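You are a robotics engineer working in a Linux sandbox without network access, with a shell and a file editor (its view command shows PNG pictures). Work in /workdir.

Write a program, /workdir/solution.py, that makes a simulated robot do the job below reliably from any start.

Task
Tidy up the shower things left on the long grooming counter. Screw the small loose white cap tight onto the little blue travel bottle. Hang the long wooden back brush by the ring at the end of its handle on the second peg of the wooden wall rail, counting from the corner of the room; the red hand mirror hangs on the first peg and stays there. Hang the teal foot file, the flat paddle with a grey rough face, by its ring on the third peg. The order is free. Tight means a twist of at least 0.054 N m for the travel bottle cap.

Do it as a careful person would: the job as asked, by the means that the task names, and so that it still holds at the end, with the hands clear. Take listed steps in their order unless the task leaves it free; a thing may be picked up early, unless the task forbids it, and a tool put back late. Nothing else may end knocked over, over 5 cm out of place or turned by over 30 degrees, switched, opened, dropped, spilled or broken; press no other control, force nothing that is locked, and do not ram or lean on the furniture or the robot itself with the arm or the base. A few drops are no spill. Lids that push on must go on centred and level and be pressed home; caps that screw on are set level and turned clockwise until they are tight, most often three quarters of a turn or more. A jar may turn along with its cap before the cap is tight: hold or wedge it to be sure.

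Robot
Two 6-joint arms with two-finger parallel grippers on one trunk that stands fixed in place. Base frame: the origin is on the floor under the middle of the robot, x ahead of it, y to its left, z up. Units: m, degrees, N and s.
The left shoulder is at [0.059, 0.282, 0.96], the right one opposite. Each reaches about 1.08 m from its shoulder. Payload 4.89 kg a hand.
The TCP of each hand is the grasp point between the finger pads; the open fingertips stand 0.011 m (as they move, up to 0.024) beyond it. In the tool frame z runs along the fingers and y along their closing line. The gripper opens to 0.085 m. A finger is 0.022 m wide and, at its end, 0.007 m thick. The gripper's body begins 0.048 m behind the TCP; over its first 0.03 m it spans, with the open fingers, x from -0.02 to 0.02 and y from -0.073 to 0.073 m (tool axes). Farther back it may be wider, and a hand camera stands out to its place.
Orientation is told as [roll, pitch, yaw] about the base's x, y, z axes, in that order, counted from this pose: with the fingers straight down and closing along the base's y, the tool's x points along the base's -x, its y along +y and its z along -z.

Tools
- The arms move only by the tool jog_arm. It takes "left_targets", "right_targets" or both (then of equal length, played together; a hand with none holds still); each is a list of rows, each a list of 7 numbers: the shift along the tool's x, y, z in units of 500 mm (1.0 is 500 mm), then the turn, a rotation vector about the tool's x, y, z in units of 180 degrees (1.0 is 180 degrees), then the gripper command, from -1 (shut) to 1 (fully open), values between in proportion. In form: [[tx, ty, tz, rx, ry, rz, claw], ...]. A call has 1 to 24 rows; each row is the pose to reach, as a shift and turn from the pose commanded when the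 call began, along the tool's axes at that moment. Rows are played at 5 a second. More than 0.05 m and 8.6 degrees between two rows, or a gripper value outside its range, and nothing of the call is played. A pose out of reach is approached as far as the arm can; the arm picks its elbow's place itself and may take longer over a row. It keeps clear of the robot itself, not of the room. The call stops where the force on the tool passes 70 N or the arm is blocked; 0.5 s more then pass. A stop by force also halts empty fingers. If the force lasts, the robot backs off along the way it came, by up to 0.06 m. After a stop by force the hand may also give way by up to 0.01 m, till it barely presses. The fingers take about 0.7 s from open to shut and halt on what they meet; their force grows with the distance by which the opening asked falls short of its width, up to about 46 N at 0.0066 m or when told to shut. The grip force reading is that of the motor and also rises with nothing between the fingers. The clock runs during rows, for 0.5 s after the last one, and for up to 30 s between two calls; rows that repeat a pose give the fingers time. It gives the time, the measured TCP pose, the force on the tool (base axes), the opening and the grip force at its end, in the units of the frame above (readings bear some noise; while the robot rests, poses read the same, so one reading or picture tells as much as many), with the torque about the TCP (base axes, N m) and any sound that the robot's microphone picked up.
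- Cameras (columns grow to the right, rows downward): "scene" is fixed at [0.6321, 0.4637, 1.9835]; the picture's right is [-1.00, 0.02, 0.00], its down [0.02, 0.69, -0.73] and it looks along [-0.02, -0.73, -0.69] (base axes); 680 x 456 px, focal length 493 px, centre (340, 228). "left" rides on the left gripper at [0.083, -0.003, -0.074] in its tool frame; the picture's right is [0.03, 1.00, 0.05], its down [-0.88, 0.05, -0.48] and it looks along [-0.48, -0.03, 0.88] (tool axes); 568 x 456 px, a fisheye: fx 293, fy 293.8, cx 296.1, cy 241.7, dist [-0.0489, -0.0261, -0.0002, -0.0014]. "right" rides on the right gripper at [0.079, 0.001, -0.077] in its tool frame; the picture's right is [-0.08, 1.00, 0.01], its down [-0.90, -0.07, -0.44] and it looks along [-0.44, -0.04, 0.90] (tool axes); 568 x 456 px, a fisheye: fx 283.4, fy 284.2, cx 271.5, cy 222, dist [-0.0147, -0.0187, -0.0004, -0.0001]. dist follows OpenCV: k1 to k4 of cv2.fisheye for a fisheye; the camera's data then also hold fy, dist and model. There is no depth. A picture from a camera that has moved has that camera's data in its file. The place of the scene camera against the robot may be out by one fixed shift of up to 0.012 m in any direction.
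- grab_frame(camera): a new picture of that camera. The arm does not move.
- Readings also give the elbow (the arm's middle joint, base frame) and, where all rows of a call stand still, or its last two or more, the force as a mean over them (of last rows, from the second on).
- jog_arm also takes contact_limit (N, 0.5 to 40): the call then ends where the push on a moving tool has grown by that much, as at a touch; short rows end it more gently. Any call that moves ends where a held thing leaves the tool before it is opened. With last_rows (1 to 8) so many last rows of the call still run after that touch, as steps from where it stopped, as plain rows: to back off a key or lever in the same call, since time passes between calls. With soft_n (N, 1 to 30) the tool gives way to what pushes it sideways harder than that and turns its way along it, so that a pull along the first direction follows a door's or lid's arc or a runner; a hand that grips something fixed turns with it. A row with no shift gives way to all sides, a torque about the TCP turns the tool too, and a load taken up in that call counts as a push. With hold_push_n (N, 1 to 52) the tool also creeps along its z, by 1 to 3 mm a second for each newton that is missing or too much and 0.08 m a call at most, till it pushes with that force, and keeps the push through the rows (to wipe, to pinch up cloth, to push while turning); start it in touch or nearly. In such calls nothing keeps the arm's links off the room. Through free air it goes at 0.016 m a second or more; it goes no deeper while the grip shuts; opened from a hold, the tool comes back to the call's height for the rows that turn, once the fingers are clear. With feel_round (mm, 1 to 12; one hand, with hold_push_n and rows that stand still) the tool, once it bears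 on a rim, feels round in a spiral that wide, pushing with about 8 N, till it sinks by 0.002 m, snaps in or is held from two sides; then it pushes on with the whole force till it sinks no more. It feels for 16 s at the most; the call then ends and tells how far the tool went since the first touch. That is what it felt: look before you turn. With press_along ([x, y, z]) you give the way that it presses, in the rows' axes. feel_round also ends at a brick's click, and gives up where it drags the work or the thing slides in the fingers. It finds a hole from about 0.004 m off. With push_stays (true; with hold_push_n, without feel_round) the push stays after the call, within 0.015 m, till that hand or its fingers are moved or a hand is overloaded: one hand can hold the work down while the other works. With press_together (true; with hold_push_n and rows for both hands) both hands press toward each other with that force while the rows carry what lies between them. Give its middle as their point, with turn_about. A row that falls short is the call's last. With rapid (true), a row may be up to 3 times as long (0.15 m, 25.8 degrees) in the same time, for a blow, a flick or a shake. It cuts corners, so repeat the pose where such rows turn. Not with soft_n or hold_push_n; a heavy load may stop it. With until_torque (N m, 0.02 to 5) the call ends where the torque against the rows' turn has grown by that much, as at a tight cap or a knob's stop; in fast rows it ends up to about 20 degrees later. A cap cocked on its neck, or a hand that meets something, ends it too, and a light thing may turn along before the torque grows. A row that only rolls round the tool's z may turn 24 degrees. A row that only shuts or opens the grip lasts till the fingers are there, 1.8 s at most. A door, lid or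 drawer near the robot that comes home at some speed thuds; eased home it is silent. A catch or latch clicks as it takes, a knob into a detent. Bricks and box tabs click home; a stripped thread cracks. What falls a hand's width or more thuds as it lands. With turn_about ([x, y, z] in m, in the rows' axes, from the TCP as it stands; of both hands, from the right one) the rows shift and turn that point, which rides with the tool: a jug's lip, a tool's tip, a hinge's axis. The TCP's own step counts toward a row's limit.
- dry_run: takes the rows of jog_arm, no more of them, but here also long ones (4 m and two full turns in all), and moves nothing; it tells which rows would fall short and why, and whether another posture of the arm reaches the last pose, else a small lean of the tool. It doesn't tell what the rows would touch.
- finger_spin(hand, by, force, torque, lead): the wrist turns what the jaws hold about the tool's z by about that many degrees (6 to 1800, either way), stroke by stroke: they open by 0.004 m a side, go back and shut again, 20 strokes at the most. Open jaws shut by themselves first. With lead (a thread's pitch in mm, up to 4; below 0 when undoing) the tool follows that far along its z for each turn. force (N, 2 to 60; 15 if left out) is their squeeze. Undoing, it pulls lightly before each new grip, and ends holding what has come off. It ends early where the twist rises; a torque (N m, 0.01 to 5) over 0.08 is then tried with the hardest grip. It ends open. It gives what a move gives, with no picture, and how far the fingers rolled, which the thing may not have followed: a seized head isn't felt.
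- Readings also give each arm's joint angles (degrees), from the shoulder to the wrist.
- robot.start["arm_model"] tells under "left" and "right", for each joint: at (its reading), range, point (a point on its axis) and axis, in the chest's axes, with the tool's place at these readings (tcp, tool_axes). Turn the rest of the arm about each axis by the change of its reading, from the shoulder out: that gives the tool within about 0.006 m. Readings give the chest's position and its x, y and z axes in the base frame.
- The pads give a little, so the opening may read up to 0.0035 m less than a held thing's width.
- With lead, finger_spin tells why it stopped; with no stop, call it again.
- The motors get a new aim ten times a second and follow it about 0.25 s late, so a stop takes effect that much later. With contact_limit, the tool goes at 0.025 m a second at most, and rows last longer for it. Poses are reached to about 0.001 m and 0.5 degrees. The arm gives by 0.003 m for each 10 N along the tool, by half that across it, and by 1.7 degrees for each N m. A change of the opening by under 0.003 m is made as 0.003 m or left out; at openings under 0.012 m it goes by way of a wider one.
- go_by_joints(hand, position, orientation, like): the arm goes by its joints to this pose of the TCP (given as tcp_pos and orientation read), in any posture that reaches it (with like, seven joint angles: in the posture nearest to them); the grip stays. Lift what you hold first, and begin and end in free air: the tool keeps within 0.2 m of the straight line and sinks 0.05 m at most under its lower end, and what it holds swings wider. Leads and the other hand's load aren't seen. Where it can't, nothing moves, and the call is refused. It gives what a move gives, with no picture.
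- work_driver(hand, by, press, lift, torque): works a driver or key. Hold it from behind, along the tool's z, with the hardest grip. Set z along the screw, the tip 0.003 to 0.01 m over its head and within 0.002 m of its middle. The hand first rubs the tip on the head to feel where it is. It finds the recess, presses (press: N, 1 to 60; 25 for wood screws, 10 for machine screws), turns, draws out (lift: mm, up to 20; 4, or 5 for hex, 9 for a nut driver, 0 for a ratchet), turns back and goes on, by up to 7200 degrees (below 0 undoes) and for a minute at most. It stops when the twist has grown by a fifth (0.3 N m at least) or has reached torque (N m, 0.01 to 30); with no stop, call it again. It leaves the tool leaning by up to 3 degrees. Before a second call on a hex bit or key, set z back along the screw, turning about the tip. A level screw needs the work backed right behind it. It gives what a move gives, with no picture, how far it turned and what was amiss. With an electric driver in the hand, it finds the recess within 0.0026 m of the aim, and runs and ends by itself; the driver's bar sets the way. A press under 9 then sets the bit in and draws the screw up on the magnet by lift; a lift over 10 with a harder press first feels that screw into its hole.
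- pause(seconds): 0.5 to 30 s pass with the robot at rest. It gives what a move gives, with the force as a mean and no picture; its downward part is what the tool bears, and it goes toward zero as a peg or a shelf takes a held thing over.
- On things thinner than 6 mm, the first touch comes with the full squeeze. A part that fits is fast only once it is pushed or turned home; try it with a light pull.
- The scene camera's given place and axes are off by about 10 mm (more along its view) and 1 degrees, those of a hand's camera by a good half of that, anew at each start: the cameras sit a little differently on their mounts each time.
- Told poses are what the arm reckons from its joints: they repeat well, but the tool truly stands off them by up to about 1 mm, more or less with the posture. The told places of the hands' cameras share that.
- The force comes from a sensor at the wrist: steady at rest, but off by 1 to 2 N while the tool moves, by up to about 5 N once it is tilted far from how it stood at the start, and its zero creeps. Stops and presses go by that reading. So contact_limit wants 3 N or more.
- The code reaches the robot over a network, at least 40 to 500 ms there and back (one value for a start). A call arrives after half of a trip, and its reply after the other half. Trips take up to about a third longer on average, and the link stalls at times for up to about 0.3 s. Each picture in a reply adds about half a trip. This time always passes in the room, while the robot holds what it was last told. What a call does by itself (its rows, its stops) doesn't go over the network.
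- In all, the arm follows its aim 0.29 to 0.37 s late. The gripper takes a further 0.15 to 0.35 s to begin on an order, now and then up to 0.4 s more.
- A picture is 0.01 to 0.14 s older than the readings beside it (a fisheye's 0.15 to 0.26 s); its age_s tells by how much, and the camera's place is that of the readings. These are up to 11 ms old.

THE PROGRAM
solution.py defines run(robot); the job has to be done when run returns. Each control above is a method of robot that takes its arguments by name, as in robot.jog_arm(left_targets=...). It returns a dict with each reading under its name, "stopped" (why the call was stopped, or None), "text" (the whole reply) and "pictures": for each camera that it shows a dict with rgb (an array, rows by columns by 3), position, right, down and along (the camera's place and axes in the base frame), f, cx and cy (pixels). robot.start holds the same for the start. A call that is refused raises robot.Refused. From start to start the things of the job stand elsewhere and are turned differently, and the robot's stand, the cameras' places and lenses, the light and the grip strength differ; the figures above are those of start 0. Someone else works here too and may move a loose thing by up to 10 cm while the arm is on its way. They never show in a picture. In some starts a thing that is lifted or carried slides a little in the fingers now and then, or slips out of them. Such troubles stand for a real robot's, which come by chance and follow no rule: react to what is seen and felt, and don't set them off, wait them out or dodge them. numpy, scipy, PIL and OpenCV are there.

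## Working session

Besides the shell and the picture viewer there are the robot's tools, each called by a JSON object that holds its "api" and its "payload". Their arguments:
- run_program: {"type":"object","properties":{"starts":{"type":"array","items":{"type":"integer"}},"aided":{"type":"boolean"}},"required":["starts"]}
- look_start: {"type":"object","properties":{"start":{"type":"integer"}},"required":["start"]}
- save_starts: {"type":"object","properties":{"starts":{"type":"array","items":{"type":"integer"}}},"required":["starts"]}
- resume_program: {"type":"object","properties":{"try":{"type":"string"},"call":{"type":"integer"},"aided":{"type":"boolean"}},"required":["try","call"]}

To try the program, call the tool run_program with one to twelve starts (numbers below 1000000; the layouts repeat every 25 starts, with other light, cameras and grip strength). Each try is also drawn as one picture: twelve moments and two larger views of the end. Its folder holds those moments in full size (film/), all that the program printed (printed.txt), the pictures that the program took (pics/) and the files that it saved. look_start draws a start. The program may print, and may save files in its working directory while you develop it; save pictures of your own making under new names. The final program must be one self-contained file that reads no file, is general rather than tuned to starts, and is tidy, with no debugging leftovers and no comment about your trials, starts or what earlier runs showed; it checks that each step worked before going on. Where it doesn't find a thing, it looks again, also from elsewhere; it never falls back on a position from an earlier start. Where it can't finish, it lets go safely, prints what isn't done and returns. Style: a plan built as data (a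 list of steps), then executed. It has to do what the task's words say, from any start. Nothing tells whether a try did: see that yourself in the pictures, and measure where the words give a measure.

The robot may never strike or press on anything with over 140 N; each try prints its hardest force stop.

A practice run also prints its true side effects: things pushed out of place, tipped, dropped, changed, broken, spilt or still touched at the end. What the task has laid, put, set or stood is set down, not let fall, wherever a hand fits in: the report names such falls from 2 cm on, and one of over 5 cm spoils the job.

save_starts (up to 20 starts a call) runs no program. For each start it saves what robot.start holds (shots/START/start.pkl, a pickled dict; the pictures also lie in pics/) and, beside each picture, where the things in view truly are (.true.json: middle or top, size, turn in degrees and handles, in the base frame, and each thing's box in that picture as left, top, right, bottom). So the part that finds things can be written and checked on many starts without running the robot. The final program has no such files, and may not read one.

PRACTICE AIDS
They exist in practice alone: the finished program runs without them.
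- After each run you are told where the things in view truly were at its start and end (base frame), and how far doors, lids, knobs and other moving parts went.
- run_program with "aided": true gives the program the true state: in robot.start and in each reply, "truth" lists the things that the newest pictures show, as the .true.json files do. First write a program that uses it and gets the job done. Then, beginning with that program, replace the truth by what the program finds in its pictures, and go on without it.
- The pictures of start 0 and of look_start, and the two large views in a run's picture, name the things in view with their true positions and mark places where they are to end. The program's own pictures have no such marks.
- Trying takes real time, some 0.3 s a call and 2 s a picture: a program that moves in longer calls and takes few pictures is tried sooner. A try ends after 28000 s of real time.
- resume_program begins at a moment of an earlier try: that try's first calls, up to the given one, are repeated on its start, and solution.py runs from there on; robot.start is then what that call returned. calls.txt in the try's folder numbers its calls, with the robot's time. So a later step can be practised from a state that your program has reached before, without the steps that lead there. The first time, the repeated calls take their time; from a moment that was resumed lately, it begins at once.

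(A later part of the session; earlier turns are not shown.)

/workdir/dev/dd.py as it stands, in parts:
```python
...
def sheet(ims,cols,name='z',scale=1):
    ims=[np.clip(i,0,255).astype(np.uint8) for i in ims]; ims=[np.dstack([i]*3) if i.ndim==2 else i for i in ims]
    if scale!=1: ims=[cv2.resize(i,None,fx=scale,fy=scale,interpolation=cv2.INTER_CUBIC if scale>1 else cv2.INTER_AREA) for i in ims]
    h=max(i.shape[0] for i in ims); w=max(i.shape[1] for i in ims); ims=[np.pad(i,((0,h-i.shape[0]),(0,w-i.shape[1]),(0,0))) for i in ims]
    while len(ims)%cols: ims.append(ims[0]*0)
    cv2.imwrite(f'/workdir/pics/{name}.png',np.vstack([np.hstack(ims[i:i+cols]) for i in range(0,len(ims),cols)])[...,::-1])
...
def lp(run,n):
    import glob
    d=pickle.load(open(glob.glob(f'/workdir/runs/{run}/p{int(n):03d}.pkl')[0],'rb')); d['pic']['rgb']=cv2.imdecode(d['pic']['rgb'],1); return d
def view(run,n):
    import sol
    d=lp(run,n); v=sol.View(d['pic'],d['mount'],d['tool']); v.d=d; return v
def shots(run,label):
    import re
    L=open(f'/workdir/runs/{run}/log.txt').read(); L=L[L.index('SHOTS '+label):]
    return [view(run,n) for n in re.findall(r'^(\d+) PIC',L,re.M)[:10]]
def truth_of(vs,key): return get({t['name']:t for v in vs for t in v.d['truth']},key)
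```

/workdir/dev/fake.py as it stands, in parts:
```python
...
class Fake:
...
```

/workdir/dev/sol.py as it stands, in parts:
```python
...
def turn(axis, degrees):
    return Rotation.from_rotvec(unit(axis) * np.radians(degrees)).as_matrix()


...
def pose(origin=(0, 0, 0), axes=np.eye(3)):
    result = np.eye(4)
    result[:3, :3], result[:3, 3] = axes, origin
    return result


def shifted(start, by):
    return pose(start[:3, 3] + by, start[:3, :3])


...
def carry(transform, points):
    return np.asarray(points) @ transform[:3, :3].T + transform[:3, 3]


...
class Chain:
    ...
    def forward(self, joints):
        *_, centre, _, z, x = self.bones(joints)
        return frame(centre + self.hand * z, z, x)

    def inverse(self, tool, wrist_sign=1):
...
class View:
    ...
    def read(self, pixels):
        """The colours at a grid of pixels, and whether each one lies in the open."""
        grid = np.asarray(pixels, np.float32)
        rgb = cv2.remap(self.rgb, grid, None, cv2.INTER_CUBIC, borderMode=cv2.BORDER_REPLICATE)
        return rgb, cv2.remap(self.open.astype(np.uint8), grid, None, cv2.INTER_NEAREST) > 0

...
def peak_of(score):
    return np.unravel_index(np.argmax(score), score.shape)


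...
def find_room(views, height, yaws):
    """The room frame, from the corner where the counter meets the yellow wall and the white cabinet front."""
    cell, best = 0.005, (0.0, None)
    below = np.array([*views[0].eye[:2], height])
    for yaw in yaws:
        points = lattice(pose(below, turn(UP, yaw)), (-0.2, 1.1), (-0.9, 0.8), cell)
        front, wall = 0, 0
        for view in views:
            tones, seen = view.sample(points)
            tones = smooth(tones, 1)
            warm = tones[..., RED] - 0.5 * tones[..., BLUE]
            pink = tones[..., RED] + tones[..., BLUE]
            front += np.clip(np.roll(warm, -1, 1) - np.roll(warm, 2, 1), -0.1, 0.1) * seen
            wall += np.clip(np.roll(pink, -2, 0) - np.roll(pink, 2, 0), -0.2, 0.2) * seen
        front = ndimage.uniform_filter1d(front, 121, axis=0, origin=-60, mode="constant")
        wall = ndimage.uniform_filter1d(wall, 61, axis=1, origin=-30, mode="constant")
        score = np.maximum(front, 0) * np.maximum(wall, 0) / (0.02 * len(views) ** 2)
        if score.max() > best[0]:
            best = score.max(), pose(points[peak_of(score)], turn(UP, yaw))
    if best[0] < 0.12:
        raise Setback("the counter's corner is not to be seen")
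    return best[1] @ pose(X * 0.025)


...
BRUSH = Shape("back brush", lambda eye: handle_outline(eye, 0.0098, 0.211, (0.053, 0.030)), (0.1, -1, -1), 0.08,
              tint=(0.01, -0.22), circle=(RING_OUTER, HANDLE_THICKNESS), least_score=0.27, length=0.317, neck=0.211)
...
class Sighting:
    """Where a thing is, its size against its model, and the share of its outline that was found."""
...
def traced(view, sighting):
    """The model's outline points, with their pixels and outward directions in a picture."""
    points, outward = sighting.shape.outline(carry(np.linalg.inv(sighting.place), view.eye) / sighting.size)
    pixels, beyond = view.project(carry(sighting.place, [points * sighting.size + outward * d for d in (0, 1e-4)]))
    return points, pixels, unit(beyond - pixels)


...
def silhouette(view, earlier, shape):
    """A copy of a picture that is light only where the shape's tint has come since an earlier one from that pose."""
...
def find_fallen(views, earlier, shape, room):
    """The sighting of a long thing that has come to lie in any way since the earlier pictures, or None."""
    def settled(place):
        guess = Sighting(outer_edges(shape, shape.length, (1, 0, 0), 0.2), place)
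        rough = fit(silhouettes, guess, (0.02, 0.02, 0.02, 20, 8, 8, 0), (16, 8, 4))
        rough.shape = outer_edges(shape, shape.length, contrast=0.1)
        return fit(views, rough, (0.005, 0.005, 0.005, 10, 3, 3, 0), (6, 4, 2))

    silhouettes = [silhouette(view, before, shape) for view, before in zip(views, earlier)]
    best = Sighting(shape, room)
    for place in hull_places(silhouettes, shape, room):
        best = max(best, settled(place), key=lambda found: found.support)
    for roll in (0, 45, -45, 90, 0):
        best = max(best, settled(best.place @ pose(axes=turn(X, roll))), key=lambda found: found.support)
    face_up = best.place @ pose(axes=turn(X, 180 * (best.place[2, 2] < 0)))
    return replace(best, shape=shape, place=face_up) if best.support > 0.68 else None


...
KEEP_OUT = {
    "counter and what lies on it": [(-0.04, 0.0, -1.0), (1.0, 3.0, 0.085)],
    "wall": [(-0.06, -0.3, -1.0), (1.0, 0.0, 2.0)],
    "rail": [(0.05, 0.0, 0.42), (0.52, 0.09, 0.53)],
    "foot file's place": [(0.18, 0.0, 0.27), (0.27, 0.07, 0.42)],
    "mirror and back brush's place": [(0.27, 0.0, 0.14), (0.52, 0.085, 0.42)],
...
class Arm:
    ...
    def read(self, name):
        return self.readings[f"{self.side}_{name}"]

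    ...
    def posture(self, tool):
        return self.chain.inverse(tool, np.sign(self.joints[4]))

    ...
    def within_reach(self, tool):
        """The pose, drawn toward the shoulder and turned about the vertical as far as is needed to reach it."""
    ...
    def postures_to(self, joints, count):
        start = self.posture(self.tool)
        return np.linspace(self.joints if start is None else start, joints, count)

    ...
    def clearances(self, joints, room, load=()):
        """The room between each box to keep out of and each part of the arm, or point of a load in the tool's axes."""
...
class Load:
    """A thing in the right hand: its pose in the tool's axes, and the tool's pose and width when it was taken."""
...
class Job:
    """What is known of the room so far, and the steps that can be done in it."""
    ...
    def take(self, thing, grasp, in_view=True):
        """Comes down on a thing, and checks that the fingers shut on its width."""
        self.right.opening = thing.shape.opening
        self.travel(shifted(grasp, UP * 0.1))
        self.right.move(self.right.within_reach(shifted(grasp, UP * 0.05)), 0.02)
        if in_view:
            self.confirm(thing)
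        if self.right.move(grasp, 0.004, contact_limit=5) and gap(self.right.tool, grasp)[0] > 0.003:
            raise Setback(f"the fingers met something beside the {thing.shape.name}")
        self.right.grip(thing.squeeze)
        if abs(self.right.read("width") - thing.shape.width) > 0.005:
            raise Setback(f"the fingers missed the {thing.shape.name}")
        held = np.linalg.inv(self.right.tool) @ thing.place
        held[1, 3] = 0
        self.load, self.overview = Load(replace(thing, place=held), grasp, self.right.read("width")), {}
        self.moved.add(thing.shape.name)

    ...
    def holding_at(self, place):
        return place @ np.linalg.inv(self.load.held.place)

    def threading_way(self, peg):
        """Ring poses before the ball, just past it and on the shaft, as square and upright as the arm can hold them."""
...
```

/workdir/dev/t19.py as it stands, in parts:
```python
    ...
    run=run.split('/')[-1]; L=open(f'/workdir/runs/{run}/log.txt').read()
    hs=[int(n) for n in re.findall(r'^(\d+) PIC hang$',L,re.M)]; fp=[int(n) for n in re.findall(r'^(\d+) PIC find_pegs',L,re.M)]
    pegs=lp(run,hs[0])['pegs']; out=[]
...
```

```bash
cd /workdir/runs && f(){ grep -v "PIC\|survey\|listcomp\|seek>travel\|TRUE.*\(bottle\|cap\)" $1/log.txt | sed 's/ F \[[^]]*\] Mz [-0-9.]*//; s/; the commanded.*//' | grep -A$3 -m1 -B$4 "$2" | cut -c1-190; }; f 024_start6 "INJECTED" 22 1; echo; f 024_start7 "no clear way" 4 6; echo;  f 024_start10 "INJECTED" 9 0
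```

```text
      TRUE ack brush [816.0, -487.0, 1133.0] (56.0, 89) in hand [-123.2, 0.1, 32.0]
!!!! hang the back brush: INJECTED drop at 0.27 0.19 0.41
!!!! recover: the right arm has no clear way
      TRUE ack brush [845.0, -355.0, 877.0] (-142.0, 175) in hand [-145.5, -102.1, 192.8]
!!!! hang the back brush: the right arm has no clear way
91 185.2 recover>let_go>grip r  [672.5, -279.0, 1052.7] q6 -83.6 w 0.0852 0.1 
   = find_fallen BRUSH [960.9, -263.0, 899.1] yaw 38.3 size 1.000 support 0.84 in hand [127.9, 202.5, 245.9] 5.9s
   = find_on_counter BOTTLE [601.7, -308.1, 852.8] yaw 0.0 size 0.981 support 1.00 in hand [-198.2, 285.2, 104.5] 1.7s
122 247.8 bring_into_the_open>take>travel r  [804.8, -194.4, 1016.0] q6 -19.5 w 0.0364 0.0 
123 252.9 bring_into_the_open>take>travel r  [818.3, -349.9, 998.9] q6 110.7 w 0.0364 0.1 
124 254.8 bring_into_the_open>take>travel r  [816.6, -376.2, 998.0] q6 133.6 w 0.0364 0.1 
125 256.5 pick_by_handle>bring_into_the_open>take r  [817.0, -376.9, 947.9] q6 133.6 w 0.0364 0.0 
126 260.1 pick_by_handle>bring_into_the_open>take r {'contact_limit': 5} [817.0, -376.9, 897.4] q6 133.5 w 0.0364 0.0 
127 262.1 bring_into_the_open>take>grip r  [816.9, -377.0, 897.7] q6 133.5 w 0.0199 64.5 
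128 265.0 bring_into_the_open>rise>glide r  [816.6, -377.0, 997.6] q6 133.5 w 0.0199 64.5 
      TRUE ack brush [845.0, -355.0, 977.0] (-142.0, 175) in hand [33.9, 0.4, 23.8]
129 273.7 pick_by_handle>bring_into_the_open>glide r {'contact_limit': 6} [677.6, -249.6, 1034.8] q6 143.8 w 0.0199 64.5 
      TRUE ack brush [706.0, -227.0, 1014.0] (-142.0, 175) in hand [34.3, -0.0, 24.0]
130 276.2 pick_by_handle>bring_into_the_open>travel r  [734.3, -231.1, 1027.7] q6 101.0 w 0.0199 65.2 
      TRUE ack brush [738.0, -197.0, 1004.0] (-97.0, 180) in hand [34.2, -0.2, 23.9]
131 282.3 pick_by_handle>bring_into_the_open>set_down r {'contact_limit': 5} [733.4, -232.1, 908.4] q6 100.6 w 0.0199 64.7 
      TRUE ack brush [737.0, -199.0, 884.0] (-96.0, 180) in hand [33.3, 0.2, 24.3]
132 284.1 pick_by_handle>bring_into_the_open>set_down r {'contact_limit': 5} [734.0, -231.4, 893.4] q6 100.6 w 0.0199 64.6 
      TRUE ack brush [737.0, -198.0, 869.0] (-96.0, 180) in hand [33.6, -0.5, 24.3]

      TRUE ack brush [673.0, -215.0, 1035.0] (90.0, 5) in hand [-69.4, -0.0, 19.3]
   = best_fit back brush [674.0, -365.0, 1038.1] yaw -89.8 size 1.011 support 0.94 in hand [80.6, 0.2, 16.4] 0.0s
75 118.0 hang>travel r  [673.3, -283.3, 1054.3] q6 -90.2 w 0.02 73.2 
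      TRUE ack brush [673.0, -214.0, 1034.0] (90.0, 5) in hand [-69.3, -0.2, 20.2]
76 118.9 hang>travel r  [673.7, -282.4, 1054.5] q6 -89.7 w 0.02 73.3 
      TRUE ack brush [674.0, -213.0, 1035.0] (90.0, 4) in hand [-69.3, -0.3, 19.9]
!!!! hang the back brush: the right arm has no clear way
77 123.7 recover>travel r  [742.2, -336.1, 994.9] q6 50.2 w 0.02 73.4 
      TRUE ack brush [782.0, -390.0, 975.0] (-54.0, 5) in hand [-67.0, 1.0, 20.0]
78 125.3 recover>travel r  [756.3, -349.2, 978.7] q6 84.3 w 0.0 48.0 heard: thud | stopped in row 5 (right hand): the held thing left the tool
      TRUE ack brush [754.0, -412.0, 865.0] (-88.0, 0) in hand [-63.4, -2.9, 113.4]

!!!! hang the back brush: INJECTED drop at 0.26 0.28 0.29
75 121.6 recover>let_go>grip r  [785.7, -431.7, 1151.1] q6 -125.7 w 0.036 0.1 
   = find_fallen BRUSH [899.7, -639.7, 926.7] yaw -54.5 size 1.000 support 0.88 in hand [126.2, 538.1, 230.7] 6.0s
   = find_on_counter BOTTLE [679.1, -207.2, 865.1] yaw 0.0 size 0.988 support 1.00 in hand [-129.3, 128.8, 149.3] 1.6s
106 175.0 bring_into_the_open>take>travel r  [792.1, -341.4, 1026.6] q6 -25.0 w 0.036 0.0 
107 178.0 bring_into_the_open>take>travel r  [784.6, -477.8, 1014.3] q6 42.0 w 0.036 0.0 
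108 179.6 pick_by_handle>bring_into_the_open>take r  [785.2, -478.4, 964.4] q6 41.9 w 0.036 0.1 
109 183.3 pick_by_handle>bring_into_the_open>take r {'contact_limit': 5} [784.6, -478.1, 916.3] q6 42.2 w 0.036 0.0 stopped in row 13 (right hand): the force on the tool changed by as much a
      TRUE ack brush [814.0, -520.0, 898.0] (126.0, 172) in hand [-41.8, -0.4, 34.7]
110 185.2 bring_into_the_open>take>grip r  [783.9, -478.1, 916.1] q6 42.1 w 0.02 81.1 
```

```bash
cd /workdir/dev && cat > t38.py <<'E'
from dd import *; from sol import *; import fake
np.set_printoptions(precision=3)
d=lp('024_start7',74); F=fake.Fake(7); j=Job(F); j.room=d['room']; j.pegs=d['pegs']; T=d['tool']; F.put('right',T,j.right.chain.inverse(T)); j.readings.update(F.st)
held=d['held']; held=pose((0.0806,0,0.0164),turn(Y,1.5)@held[:3,:3])
j.load=Load(Sighting(BRUSH,held),T,0.02); peg=j.pegs[2]; print(j.load.ends)
before=j.holding_at(j.threading_way(peg)[0]); goal=j.right.within_reach(shifted(before,peg[:3,:3]@(-0.05,0.08,0)))
R=np.array([j.right.clearances(q,j.room,j.load.ends) for q in j.right.postures_to(j.right.posture(goal),25)])
bad=R-np.minimum(np.minimum(R[0],R[-1]),0); i=peak_of(-bad); print(i,bad.min(),list(KEEP_OUT)[i[2]]); print(R[:,i[1],i[2]]); print(j.right.joints,j.right.posture(goal))
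for q in j.right.postures_to(j.right.posture(goal),7): print(carry(np.linalg.inv(j.room)@j.right.chain.forward(q),j.load.ends).ravel())
E
python3 t38.py
```

```text
[[ 0.081  0.     0.016]
 [-0.236  0.001  0.026]]
(np.int64(12), np.int64(10), np.int64(0)) -0.005186182827701016 counter and what lies on it
[ 0.059  0.05   0.042  0.034  0.026  0.019  0.012  0.007  0.002 -0.001 -0.004 -0.005 -0.005 -0.004 -0.002  0.001  0.005  0.01   0.016  0.022  0.029  0.035  0.042  0.049  0.055]
[  0.177  17.431  82.743 100.374  90.099 -90.323] [   3.8     31.299   75.715  177.1    150.354 -162.316]
[0.121 0.291 0.184 0.117 0.608 0.174]
[0.198 0.257 0.217 0.14  0.559 0.141]
[0.258 0.231 0.269 0.174 0.496 0.117]
[0.295 0.212 0.33  0.212 0.424 0.11 ]
[0.307 0.199 0.391 0.242 0.35  0.12 ]
[0.297 0.19  0.445 0.255 0.28  0.144]
[0.268 0.184 0.484 0.244 0.222 0.17 ]
```

```bash
cd /workdir/runs && for s in 1 6 7 9; do echo "== $s"; grep -v "survey\|listcomp\|seek>travel\|TRUE.*\(bottle\|cap\)\|take>travel\|counter BOTTLE" 024_start$s/log.txt | sed 's/ Mz [-0-9.]*//; s/(right hand).*//; s/pick_by_handle>//;s/{.*}//' | grep -B7 -m2 "met something beside" | grep -v "PIC.*seek" | cut -c1-170; done; cd ../dev; python3 - <<'E'
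import re,subprocess
from dd import *
ims=[]
for s,k in ((1,0),(1,5),(6,0),(7,0),(9,0)):
    L=open(f'/workdir/runs/024_start{s}/log.txt').read(); i=[m.start() for m in re.finditer('met something beside',L)][k]
    ns=re.findall(r'^(\d+) PIC.*seek$',L[:i],re.M); n=ns[-3] if (s,k)!=(1,5) else re.findall(r'^(\d+) PIC',L[:i],re.M)[-2]; print(s,n); ims.append(view(f'024_start{s}',n).rgb[:380])
L=open(f'/workdir/runs/024_start0/log.txt').read(); i=L.index('not to be seen'); n=re.findall(r'^(\d+) PIC.*seek$',L[:i],re.M)[-3]; print(n); ims.append(view('024_start0',n).rgb[:380])
sheet(ims,3,scale=0.9)
E
```

```text
== 1
   = find_fallen BRUSH [939.8, -235.1, 870.7] yaw 92.7 size 1.000 support 0.69 in hand [57.3, 270.4, 253.9] 6.0s
175 305.3 bring_into_the_open>take r  [940.0, -271.8, 946.9] q6 89.0 F [0.3, -0.6, 0.7] w 0.0359 0.1 
176 307.0 bring_into_the_open>take r  [940.3, -271.4, 938.3] q6 89.0 F [-0.2, 0.0, 1.1] w 0.0359 0.1 stopped in row 5 
!!!! hang the back brush: the fingers met something beside the back brush
--
   = find_fallen BRUSH [940.1, -235.5, 870.3] yaw 92.7 size 1.000 support 0.68 in hand [56.1, 272.5, 254.0] 6.2s
211 369.4 bring_into_the_open>take r  [942.3, -308.5, 946.5] q6 86.6 F [-0.4, -0.2, 0.2] w 0.0363 0.0 
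212 372.1 bring_into_the_open>take r  [942.0, -308.0, 917.0] q6 86.7 F [-0.1, 0.0, 1.8] w 0.0363 0.0 stopped in row 10 
!!!! hang the back brush: the fingers met something beside the back brush
== 6
   = find_fallen FILE [875.7, -577.9, 904.4] yaw -35.8 size 1.000 support 0.91 in hand [83.6, 525.2, 214.9] 5.6s
265 563.1 bring_into_the_open>take r  [815.8, -534.4, 949.9] q6 18.2 F [-0.7, 0.8, 1.3] w 0.036 0.1 
266 566.0 bring_into_the_open>take r  [815.6, -533.6, 925.6] q6 18.1 F [-2.6, 2.0, 3.3] w 0.036 0.5 stopped in row 10 
!!!! hang the foot file: the fingers met something beside the foot file
--
   = find_fallen FILE [875.3, -578.3, 904.2] yaw -35.9 size 1.000 support 0.93 in hand [83.4, 524.0, 215.5] 5.6s
302 638.7 bring_into_the_open>take r  [831.1, -547.3, 954.7] q6 16.2 F [-1.0, 0.3, 0.0] w 0.0364 0.1 
303 641.7 bring_into_the_open>take r  [831.9, -546.7, 925.5] q6 16.9 F [-0.4, -0.7, 0.7] w 0.0364 0.0 stopped in row 10 
!!!! hang the foot file: the fingers met something beside the foot file
== 7
   = find_fallen FILE [896.0, -506.4, 905.8] yaw 24.3 size 1.000 support 0.93 in hand [77.7, 472.2, 210.0] 5.6s
219 358.7 bring_into_the_open>take r  [829.2, -531.0, 952.1] q6 140.5 F [0.9, 0.0, 0.6] w 0.0364 0.1 
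220 361.9 bring_into_the_open>take r  [829.2, -530.9, 909.9] q6 141.0 F [1.3, 0.1, 0.6] w 0.0364 0.1 stopped in row 13 
      TRUE foot file [823.0, -536.0, 883.0] (-155.0, 16) in hand [-14.4, -6.3, 23.3]
!!!! hang the foot file: the fingers met something beside the foot file
--
   = find_fallen FILE [892.0, -502.7, 903.9] yaw 25.5 size 1.000 support 0.92 in hand [74.5, 467.4, 209.2] 5.5s
258 428.9 bring_into_the_open>take r  [857.9, -514.8, 959.9] q6 140.6 F [0.6, 0.5, 0.5] w 0.036 0.2 
259 431.4 bring_into_the_open>take r  [858.1, -514.7, 932.7] q6 140.1 F [1.0, 0.5, 0.4] w 0.036 0.4 stopped in row 9 
      TRUE foot file [821.0, -535.0, 883.0] (-155.0, 16) in hand [-53.2, -7.3, 37.1]
!!!! hang the foot file: the fingers met something beside the foot file
== 9
154 PIC hang>follow
   = find_on_counter FILE [638.8, -293.5, 865.9] yaw 98.8 size 1.010 support 0.91 in hand [79.9, -0.2, 126.0] 0.2s
156 PIC hang>pick_by_handle
158 298.5 hang>take r  [652.3, -352.7, 935.4] q6 75.9 F [0.4, -1.2, 0.2] w 0.0356 0.1 
160 PIC take>confirm
   = fit FILE [638.6, -293.5, 865.9] yaw 99.0 size 1.003 support 0.82 in hand [60.6, 8.4, 69.4] 0.0s
161 303.8 hang>take r  [652.5, -352.3, 888.7] q6 76.4 F [-0.4, -0.9, 0.9] w 0.0356 0.0 stopped in row 13 
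!!!! hang the foot file: the fingers met something beside the foot file
1 166
1 340
6 256
7 209
9 144
163
```

View /workdir/pics/z.png

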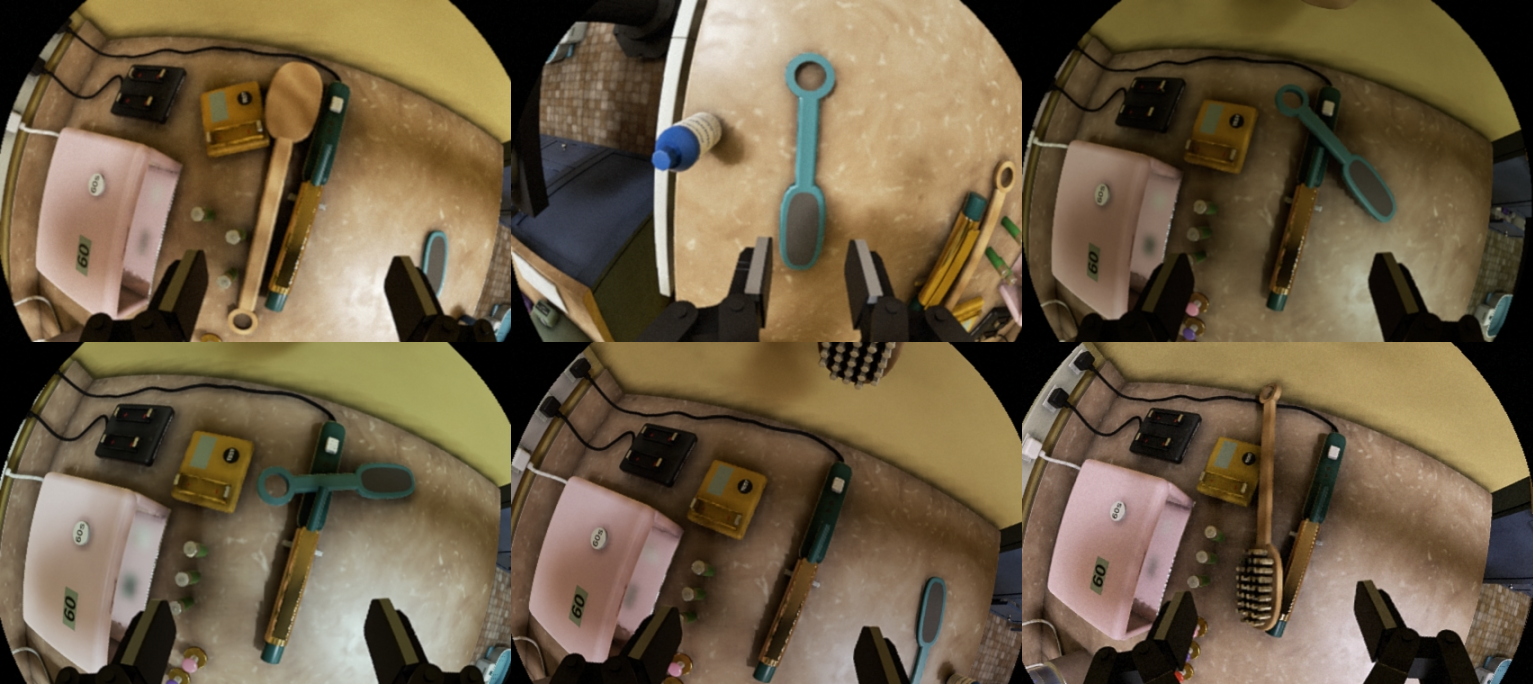

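```bash
cd /workdir/runs && grep -B9 "beside the foot file" 024_start1/log.txt | grep -v "TRUE.*bottle"| sed 's/ Mz [-0-9.]*//; s/(right hand).*//; s/pick_by_handle>//;s/{.*}//' | cut -c1-170; grep -B6 "another height" 024_start0/log.txt | cut -c1-170;  grep -A60 "another height" 024_start0/log.txt | grep "touch_counter r" | cut -c1-170; cd ../dev; cat > t39.py <<'E'
import re,sol
from dd import *; from sol import *
src=open('sol.py').read().replace("if best.support > 0.68 else None",""); exec(src)
ims=[]
for s,k in ((0,0),(0,1),(1,0),(1,1)):
    r=f'024_start{s}'; L=open(f'/workdir/runs/{r}/log.txt').read(); i=[m.start() for m in re.finditer('not to be seen',L)][k]
    j=L.index('PIC find_pegs'); A=[view(r,n) for n in re.findall(r'^(\d+) PIC.*survey',L[:j],re.M)[-10:]]
    B=[view(r,n) for n in re.findall(r'^(\d+) PIC.*seek$',L[:i],re.M)[-10:]]; t=truth_of(B,'back brush')
    f=find_fallen(B,A,BRUSH,B[0].d['room']); print(s,f.support,carry(np.linalg.inv(f.place),t['centre'])*1000,t['tilt'],np.degrees(np.arccos(f.place[2,2])))
    v=B[7]; im=v.rgb.copy(); im[...,2]+=silhouette(v,A[7],BRUSH).rgb[...,0]*10
    for q in traced(v,f)[1]: cv2.circle(im,tuple(int(round(x)) for x in q),1,(255,0,0),-1)
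    ims.append(im[:380,170:400])
sheet(ims,4,scale=1.2)
E
python3 t39.py
```

```text
   = find_on_counter FILE [689.8, -222.7, 873.3] yaw 101.8 size 0.997 support 0.91 in hand [79.0, 0.6, 125.0] 0.2s
340 PIC hang>pick_by_handle
   = find_on_counter BOTTLE [617.9, -280.9, 868.8] yaw 0.0 size 1.017 support 0.59 in hand [37.7, -82.1, 129.0] 0.6s
341 610.5 take>travel r  [702.0, -281.8, 993.6] q6 78.9 F [0.2, 0.1, -0.5] w 0.0359 0.1 
342 611.8 hang>take r  [702.3, -281.0, 943.2] q6 78.4 F [0.1, 0.4, 0.2] w 0.0359 0.1 
344 PIC take>confirm
   = fit FILE [689.8, -222.5, 873.3] yaw 101.8 size 0.992 support 0.83 in hand [60.1, -0.2, 69.8] 0.0s
345 616.6 hang>take r  [702.2, -280.9, 899.9] q6 78.4 F [0.2, 0.9, 3.2] w 0.0359 0.4 stopped in row 13 
      TRUE foot file [706.0, -372.0, 872.0] (-80.0, 0) in hand [-89.9, -15.3, 28.0]
!!!! hang the foot file: the fingers met something beside the foot file
21 46.8 touch_counter>travel r  [779.6, -251.0, 1002.5] q6 -0.2 F [0.0, -0.4, 0.4] Mz 0.01 w 0.0 36.5 
23 PIC touch_counter
24 50.9 touch_counter r  [779.0, -251.2, 914.0] q6 0.4 F [-0.1, 0.4, 0.3] Mz 0.01 w 0.0 36.6 
25 53.6 touch_counter r {'contact_limit': 4} [779.0, -250.9, 889.6] q6 -0.3 F [0.2, 0.9, 1.5] Mz 0.0 w 0.0 37.0 stopped in row 7 (right hand): the force on the tool chang
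      TRUE foot file [770.0, -342.0, 862.0] (-96.0, 0) in hand [13.9, -90.6, 27.4]
26 56.6 touch_counter>rise>glide r  [779.9, -250.9, 1002.1] q6 -0.3 F [0.5, 0.4, -0.5] Mz 0.01 w 0.0 36.9 
!!!! feel the counter's height: the counter was felt at another height than it was seen
43 88.6 touch_counter r  [722.9, -217.2, 914.7] q6 0.1 F [-0.4, 0.6, 1.1] Mz 0.02 w 0.0 37.1 
44 91.1 touch_counter r {'contact_limit': 4} [722.9, -217.0, 888.2] q6 0.1 F [-0.5, 0.4, 0.9] Mz 0.01 w 0.0 36.6 
45 94.3 touch_counter r {'contact_limit': 3} [722.4, -216.8, 880.8] q6 0.1 F [0.1, 0.0, 0.6] Mz 0.0 w 0.0 36.7 stopped in row 11 (right hand): the force on the tool chang
0 0.6562742089875356 [-154.    -3.5   11.9] 44 32.2079351302164
0 0.6545825297845153 [-154.2   -3.1   12.2] 44 30.320894681635494Traceback (most recent call last):
  File "/workdir/dev/t39.py", line 7, in <module>
    j=L.index('PIC find_pegs'); A=[view(r,n) for n in re.findall(r'^(\d+) PIC.*survey',L[:j],re.M)[-10:]]
                                   ~~~~^^^^^
  File "/workdir/dev/dd.py", line 37, in view
    d=lp(run,n); v=sol.View(d['pic'],d['mount'],d['tool']); v.d=d; return v
                   ~~~~~~~~^^^^^^^^^^^^^^^^^^^^^^^^^^^^^^^
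  File "/workdir/dev/sol.py", line 161, in __init__
    self.remount(mount)
    ~~~~~~~~~~~~^^^^^^^
  File "/workdir/dev/sol.py", line 177, in remount
    self.eye = carry(self.told, mount[:3])
                                ~~~~~^^^^
TypeError: 'NoneType' object is not subscriptable
```

View /workdir/pics/z.png

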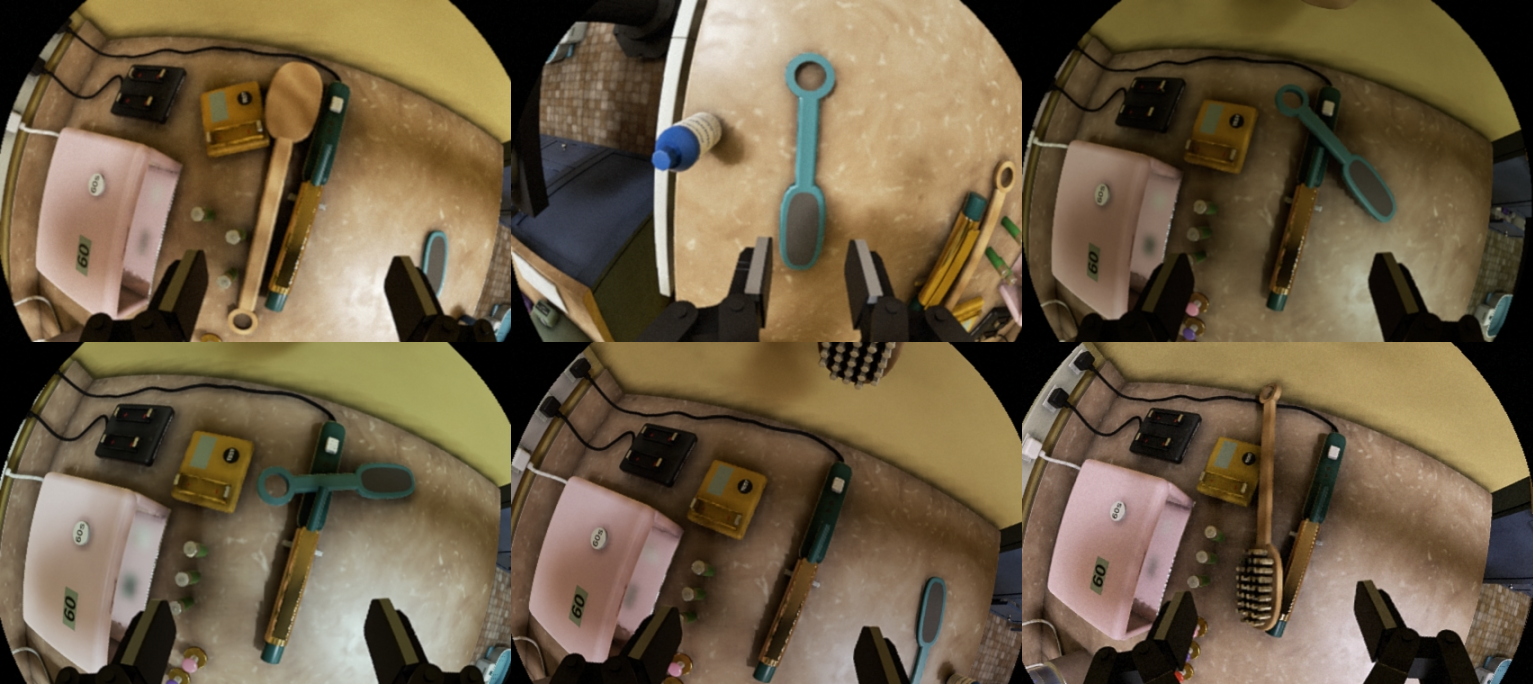

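```bash
cd /workdir/runs && f(){ grep -v "PIC\|survey\|listcomp\|seek>travel\|TRUE.*\(bottle\|cap\)\|take>travel\|counter BOTTLE" $1/log.txt | sed 's/ F \[[^]]*\] Mz [-0-9.]*//; s/(right hand).*//; s/pick_by_handle>//;s/{.*}//;s/bring_into_the_open/bio/' | grep -A$3 -m1 -B$4 "$2" | cut -c1-150; }; f 024_start10 "no bare place" 0 8; echo; grep "find_fallen BRUSH\|!!!! hang the back\|take>grip\|set_down>let_go" 024_start12/log.txt | sed 's/ F \[[^]]*\] Mz [-0-9.]*//; s/(right hand).*//; s/ in hand.*//'| cut -c1-130 | head -30
```

```text
115 207.8 bio>set_down r  [759.3, -136.8, 908.1] q6 112.0 w 0.02 81.1 
      TRUE ack brush [754.0, -185.0, 883.0] (84.0, 179) in hand [-42.0, -0.2, 34.9]
116 209.6 bio>set_down r  [759.5, -136.9, 901.6] q6 112.0 w 0.02 81.6 stopped in row 6 
      TRUE ack brush [754.0, -186.0, 877.0] (84.0, 179) in hand [-43.0, -0.2, 34.6]
117 210.9 set_down>let_go>grip r  [759.5, -136.9, 901.7] q6 112.0 w 0.0357 0.0 
      TRUE ack brush [754.0, -186.0, 872.0] (84.0, 176) in hand [-41.9, -0.3, 39.5]
118 213.5 set_down>rise>glide r  [759.8, -136.9, 1010.4] q6 112.0 w 0.0357 0.0 
   = find_fallen BRUSH [740.0, -334.0, 867.8] yaw -95.7 size 1.000 support 0.81 in hand [-64.7, 249.6, 184.6] 6.1s
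!!!! hang the back brush: there is no bare place on the counter

66 115.6 pick_by_handle>take>grip r  [892.9, -159.1, 877.8] q6 102.7 w 0.02 89.4 
!!!! hang the back brush: INJECTED drop at 0.29 0.16 0.41
   = find_fallen BRUSH [696.6, -393.2, 858.6] yaw 154.4 size 1.000 support 0.81
113 208.1 bring_into_the_open>take>grip r  [814.3, -449.4, 880.1] q6 13.4 w 0.02 89.4 
121 240.0 set_down>let_go>grip r  [861.4, -70.0, 880.0] q6 103.1 w 0.036 0.1 
   = find_fallen BRUSH [831.0, 57.6, 857.1] yaw 103.3 size 1.000 support 0.82
164 316.2 pick_by_handle>take>grip r  [847.3, -20.9, 877.9] q6 95.1 w 0.0204 89.5 
!!!! hang the back brush: stopped in row 5 
   = find_fallen BRUSH [830.9, 58.2, 857.0] yaw 103.2 size 1.000 support 0.81
209 393.9 pick_by_handle>take>grip r  [845.8, -20.9, 878.7] q6 95.0 w 0.0204 89.5 
!!!! hang the back brush: stopped in row 5 
   = find_fallen BRUSH [834.5, 60.3, 856.5] yaw 103.4 size 1.000 support 0.81
247 464.3 bring_into_the_open>take>grip r  [866.0, -71.4, 877.6] q6 91.1 w 0.02 89.3 
254 486.5 set_down>let_go>grip r  [797.1, 97.2, 881.5] q6 112.5 w 0.036 0.1 
!!!! hang the back brush: row 10 steps farther than a row can; nothing moved
290 555.6 bring_into_the_open>take>grip r  [799.9, 38.2, 877.7] q6 108.7 w 0.02 89.7 
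297 580.0 set_down>let_go>grip r  [878.2, -132.1, 888.8] q6 95.9 w 0.036 0.1 
   = find_fallen BRUSH [862.8, 62.2, 855.6] yaw 94.7 size 1.000 support 0.75
332 642.6 bring_into_the_open>take>grip r  [870.2, -23.5, 879.8] q6 -82.4 w 0.02 89.5 
!!!! hang the back brush: stopped in row 7 
   = find_fallen BRUSH [857.2, 71.0, 856.8] yaw 98.7 size 1.000 support 0.81
369 707.9 bring_into_the_open>take>grip r  [875.2, -48.8, 879.9] q6 -89.3 w 0.02 89.6 
376 730.1 set_down>let_go>grip r  [803.1, 52.7, 880.0] q6 -76.2 w 0.036 0.1 
419 805.6 pick_by_handle>take>grip r  [800.7, 81.9, 877.4] q6 111.1 w 0.02 89.7 
461 887.5 pick_by_handle>take>grip r  [780.6, -268.9, 877.7] q6 111.8 w 0.0172 90.0 
506 966.0 pick_by_handle>take>grip r  [775.0, -267.0, 877.5] q6 112.4 w 0.0172 89.3 
551 1055.4 pick_from_above>take>grip r  [754.2, -2.7, 878.2] q6 -119.8 w 0.0204 89.2 
```

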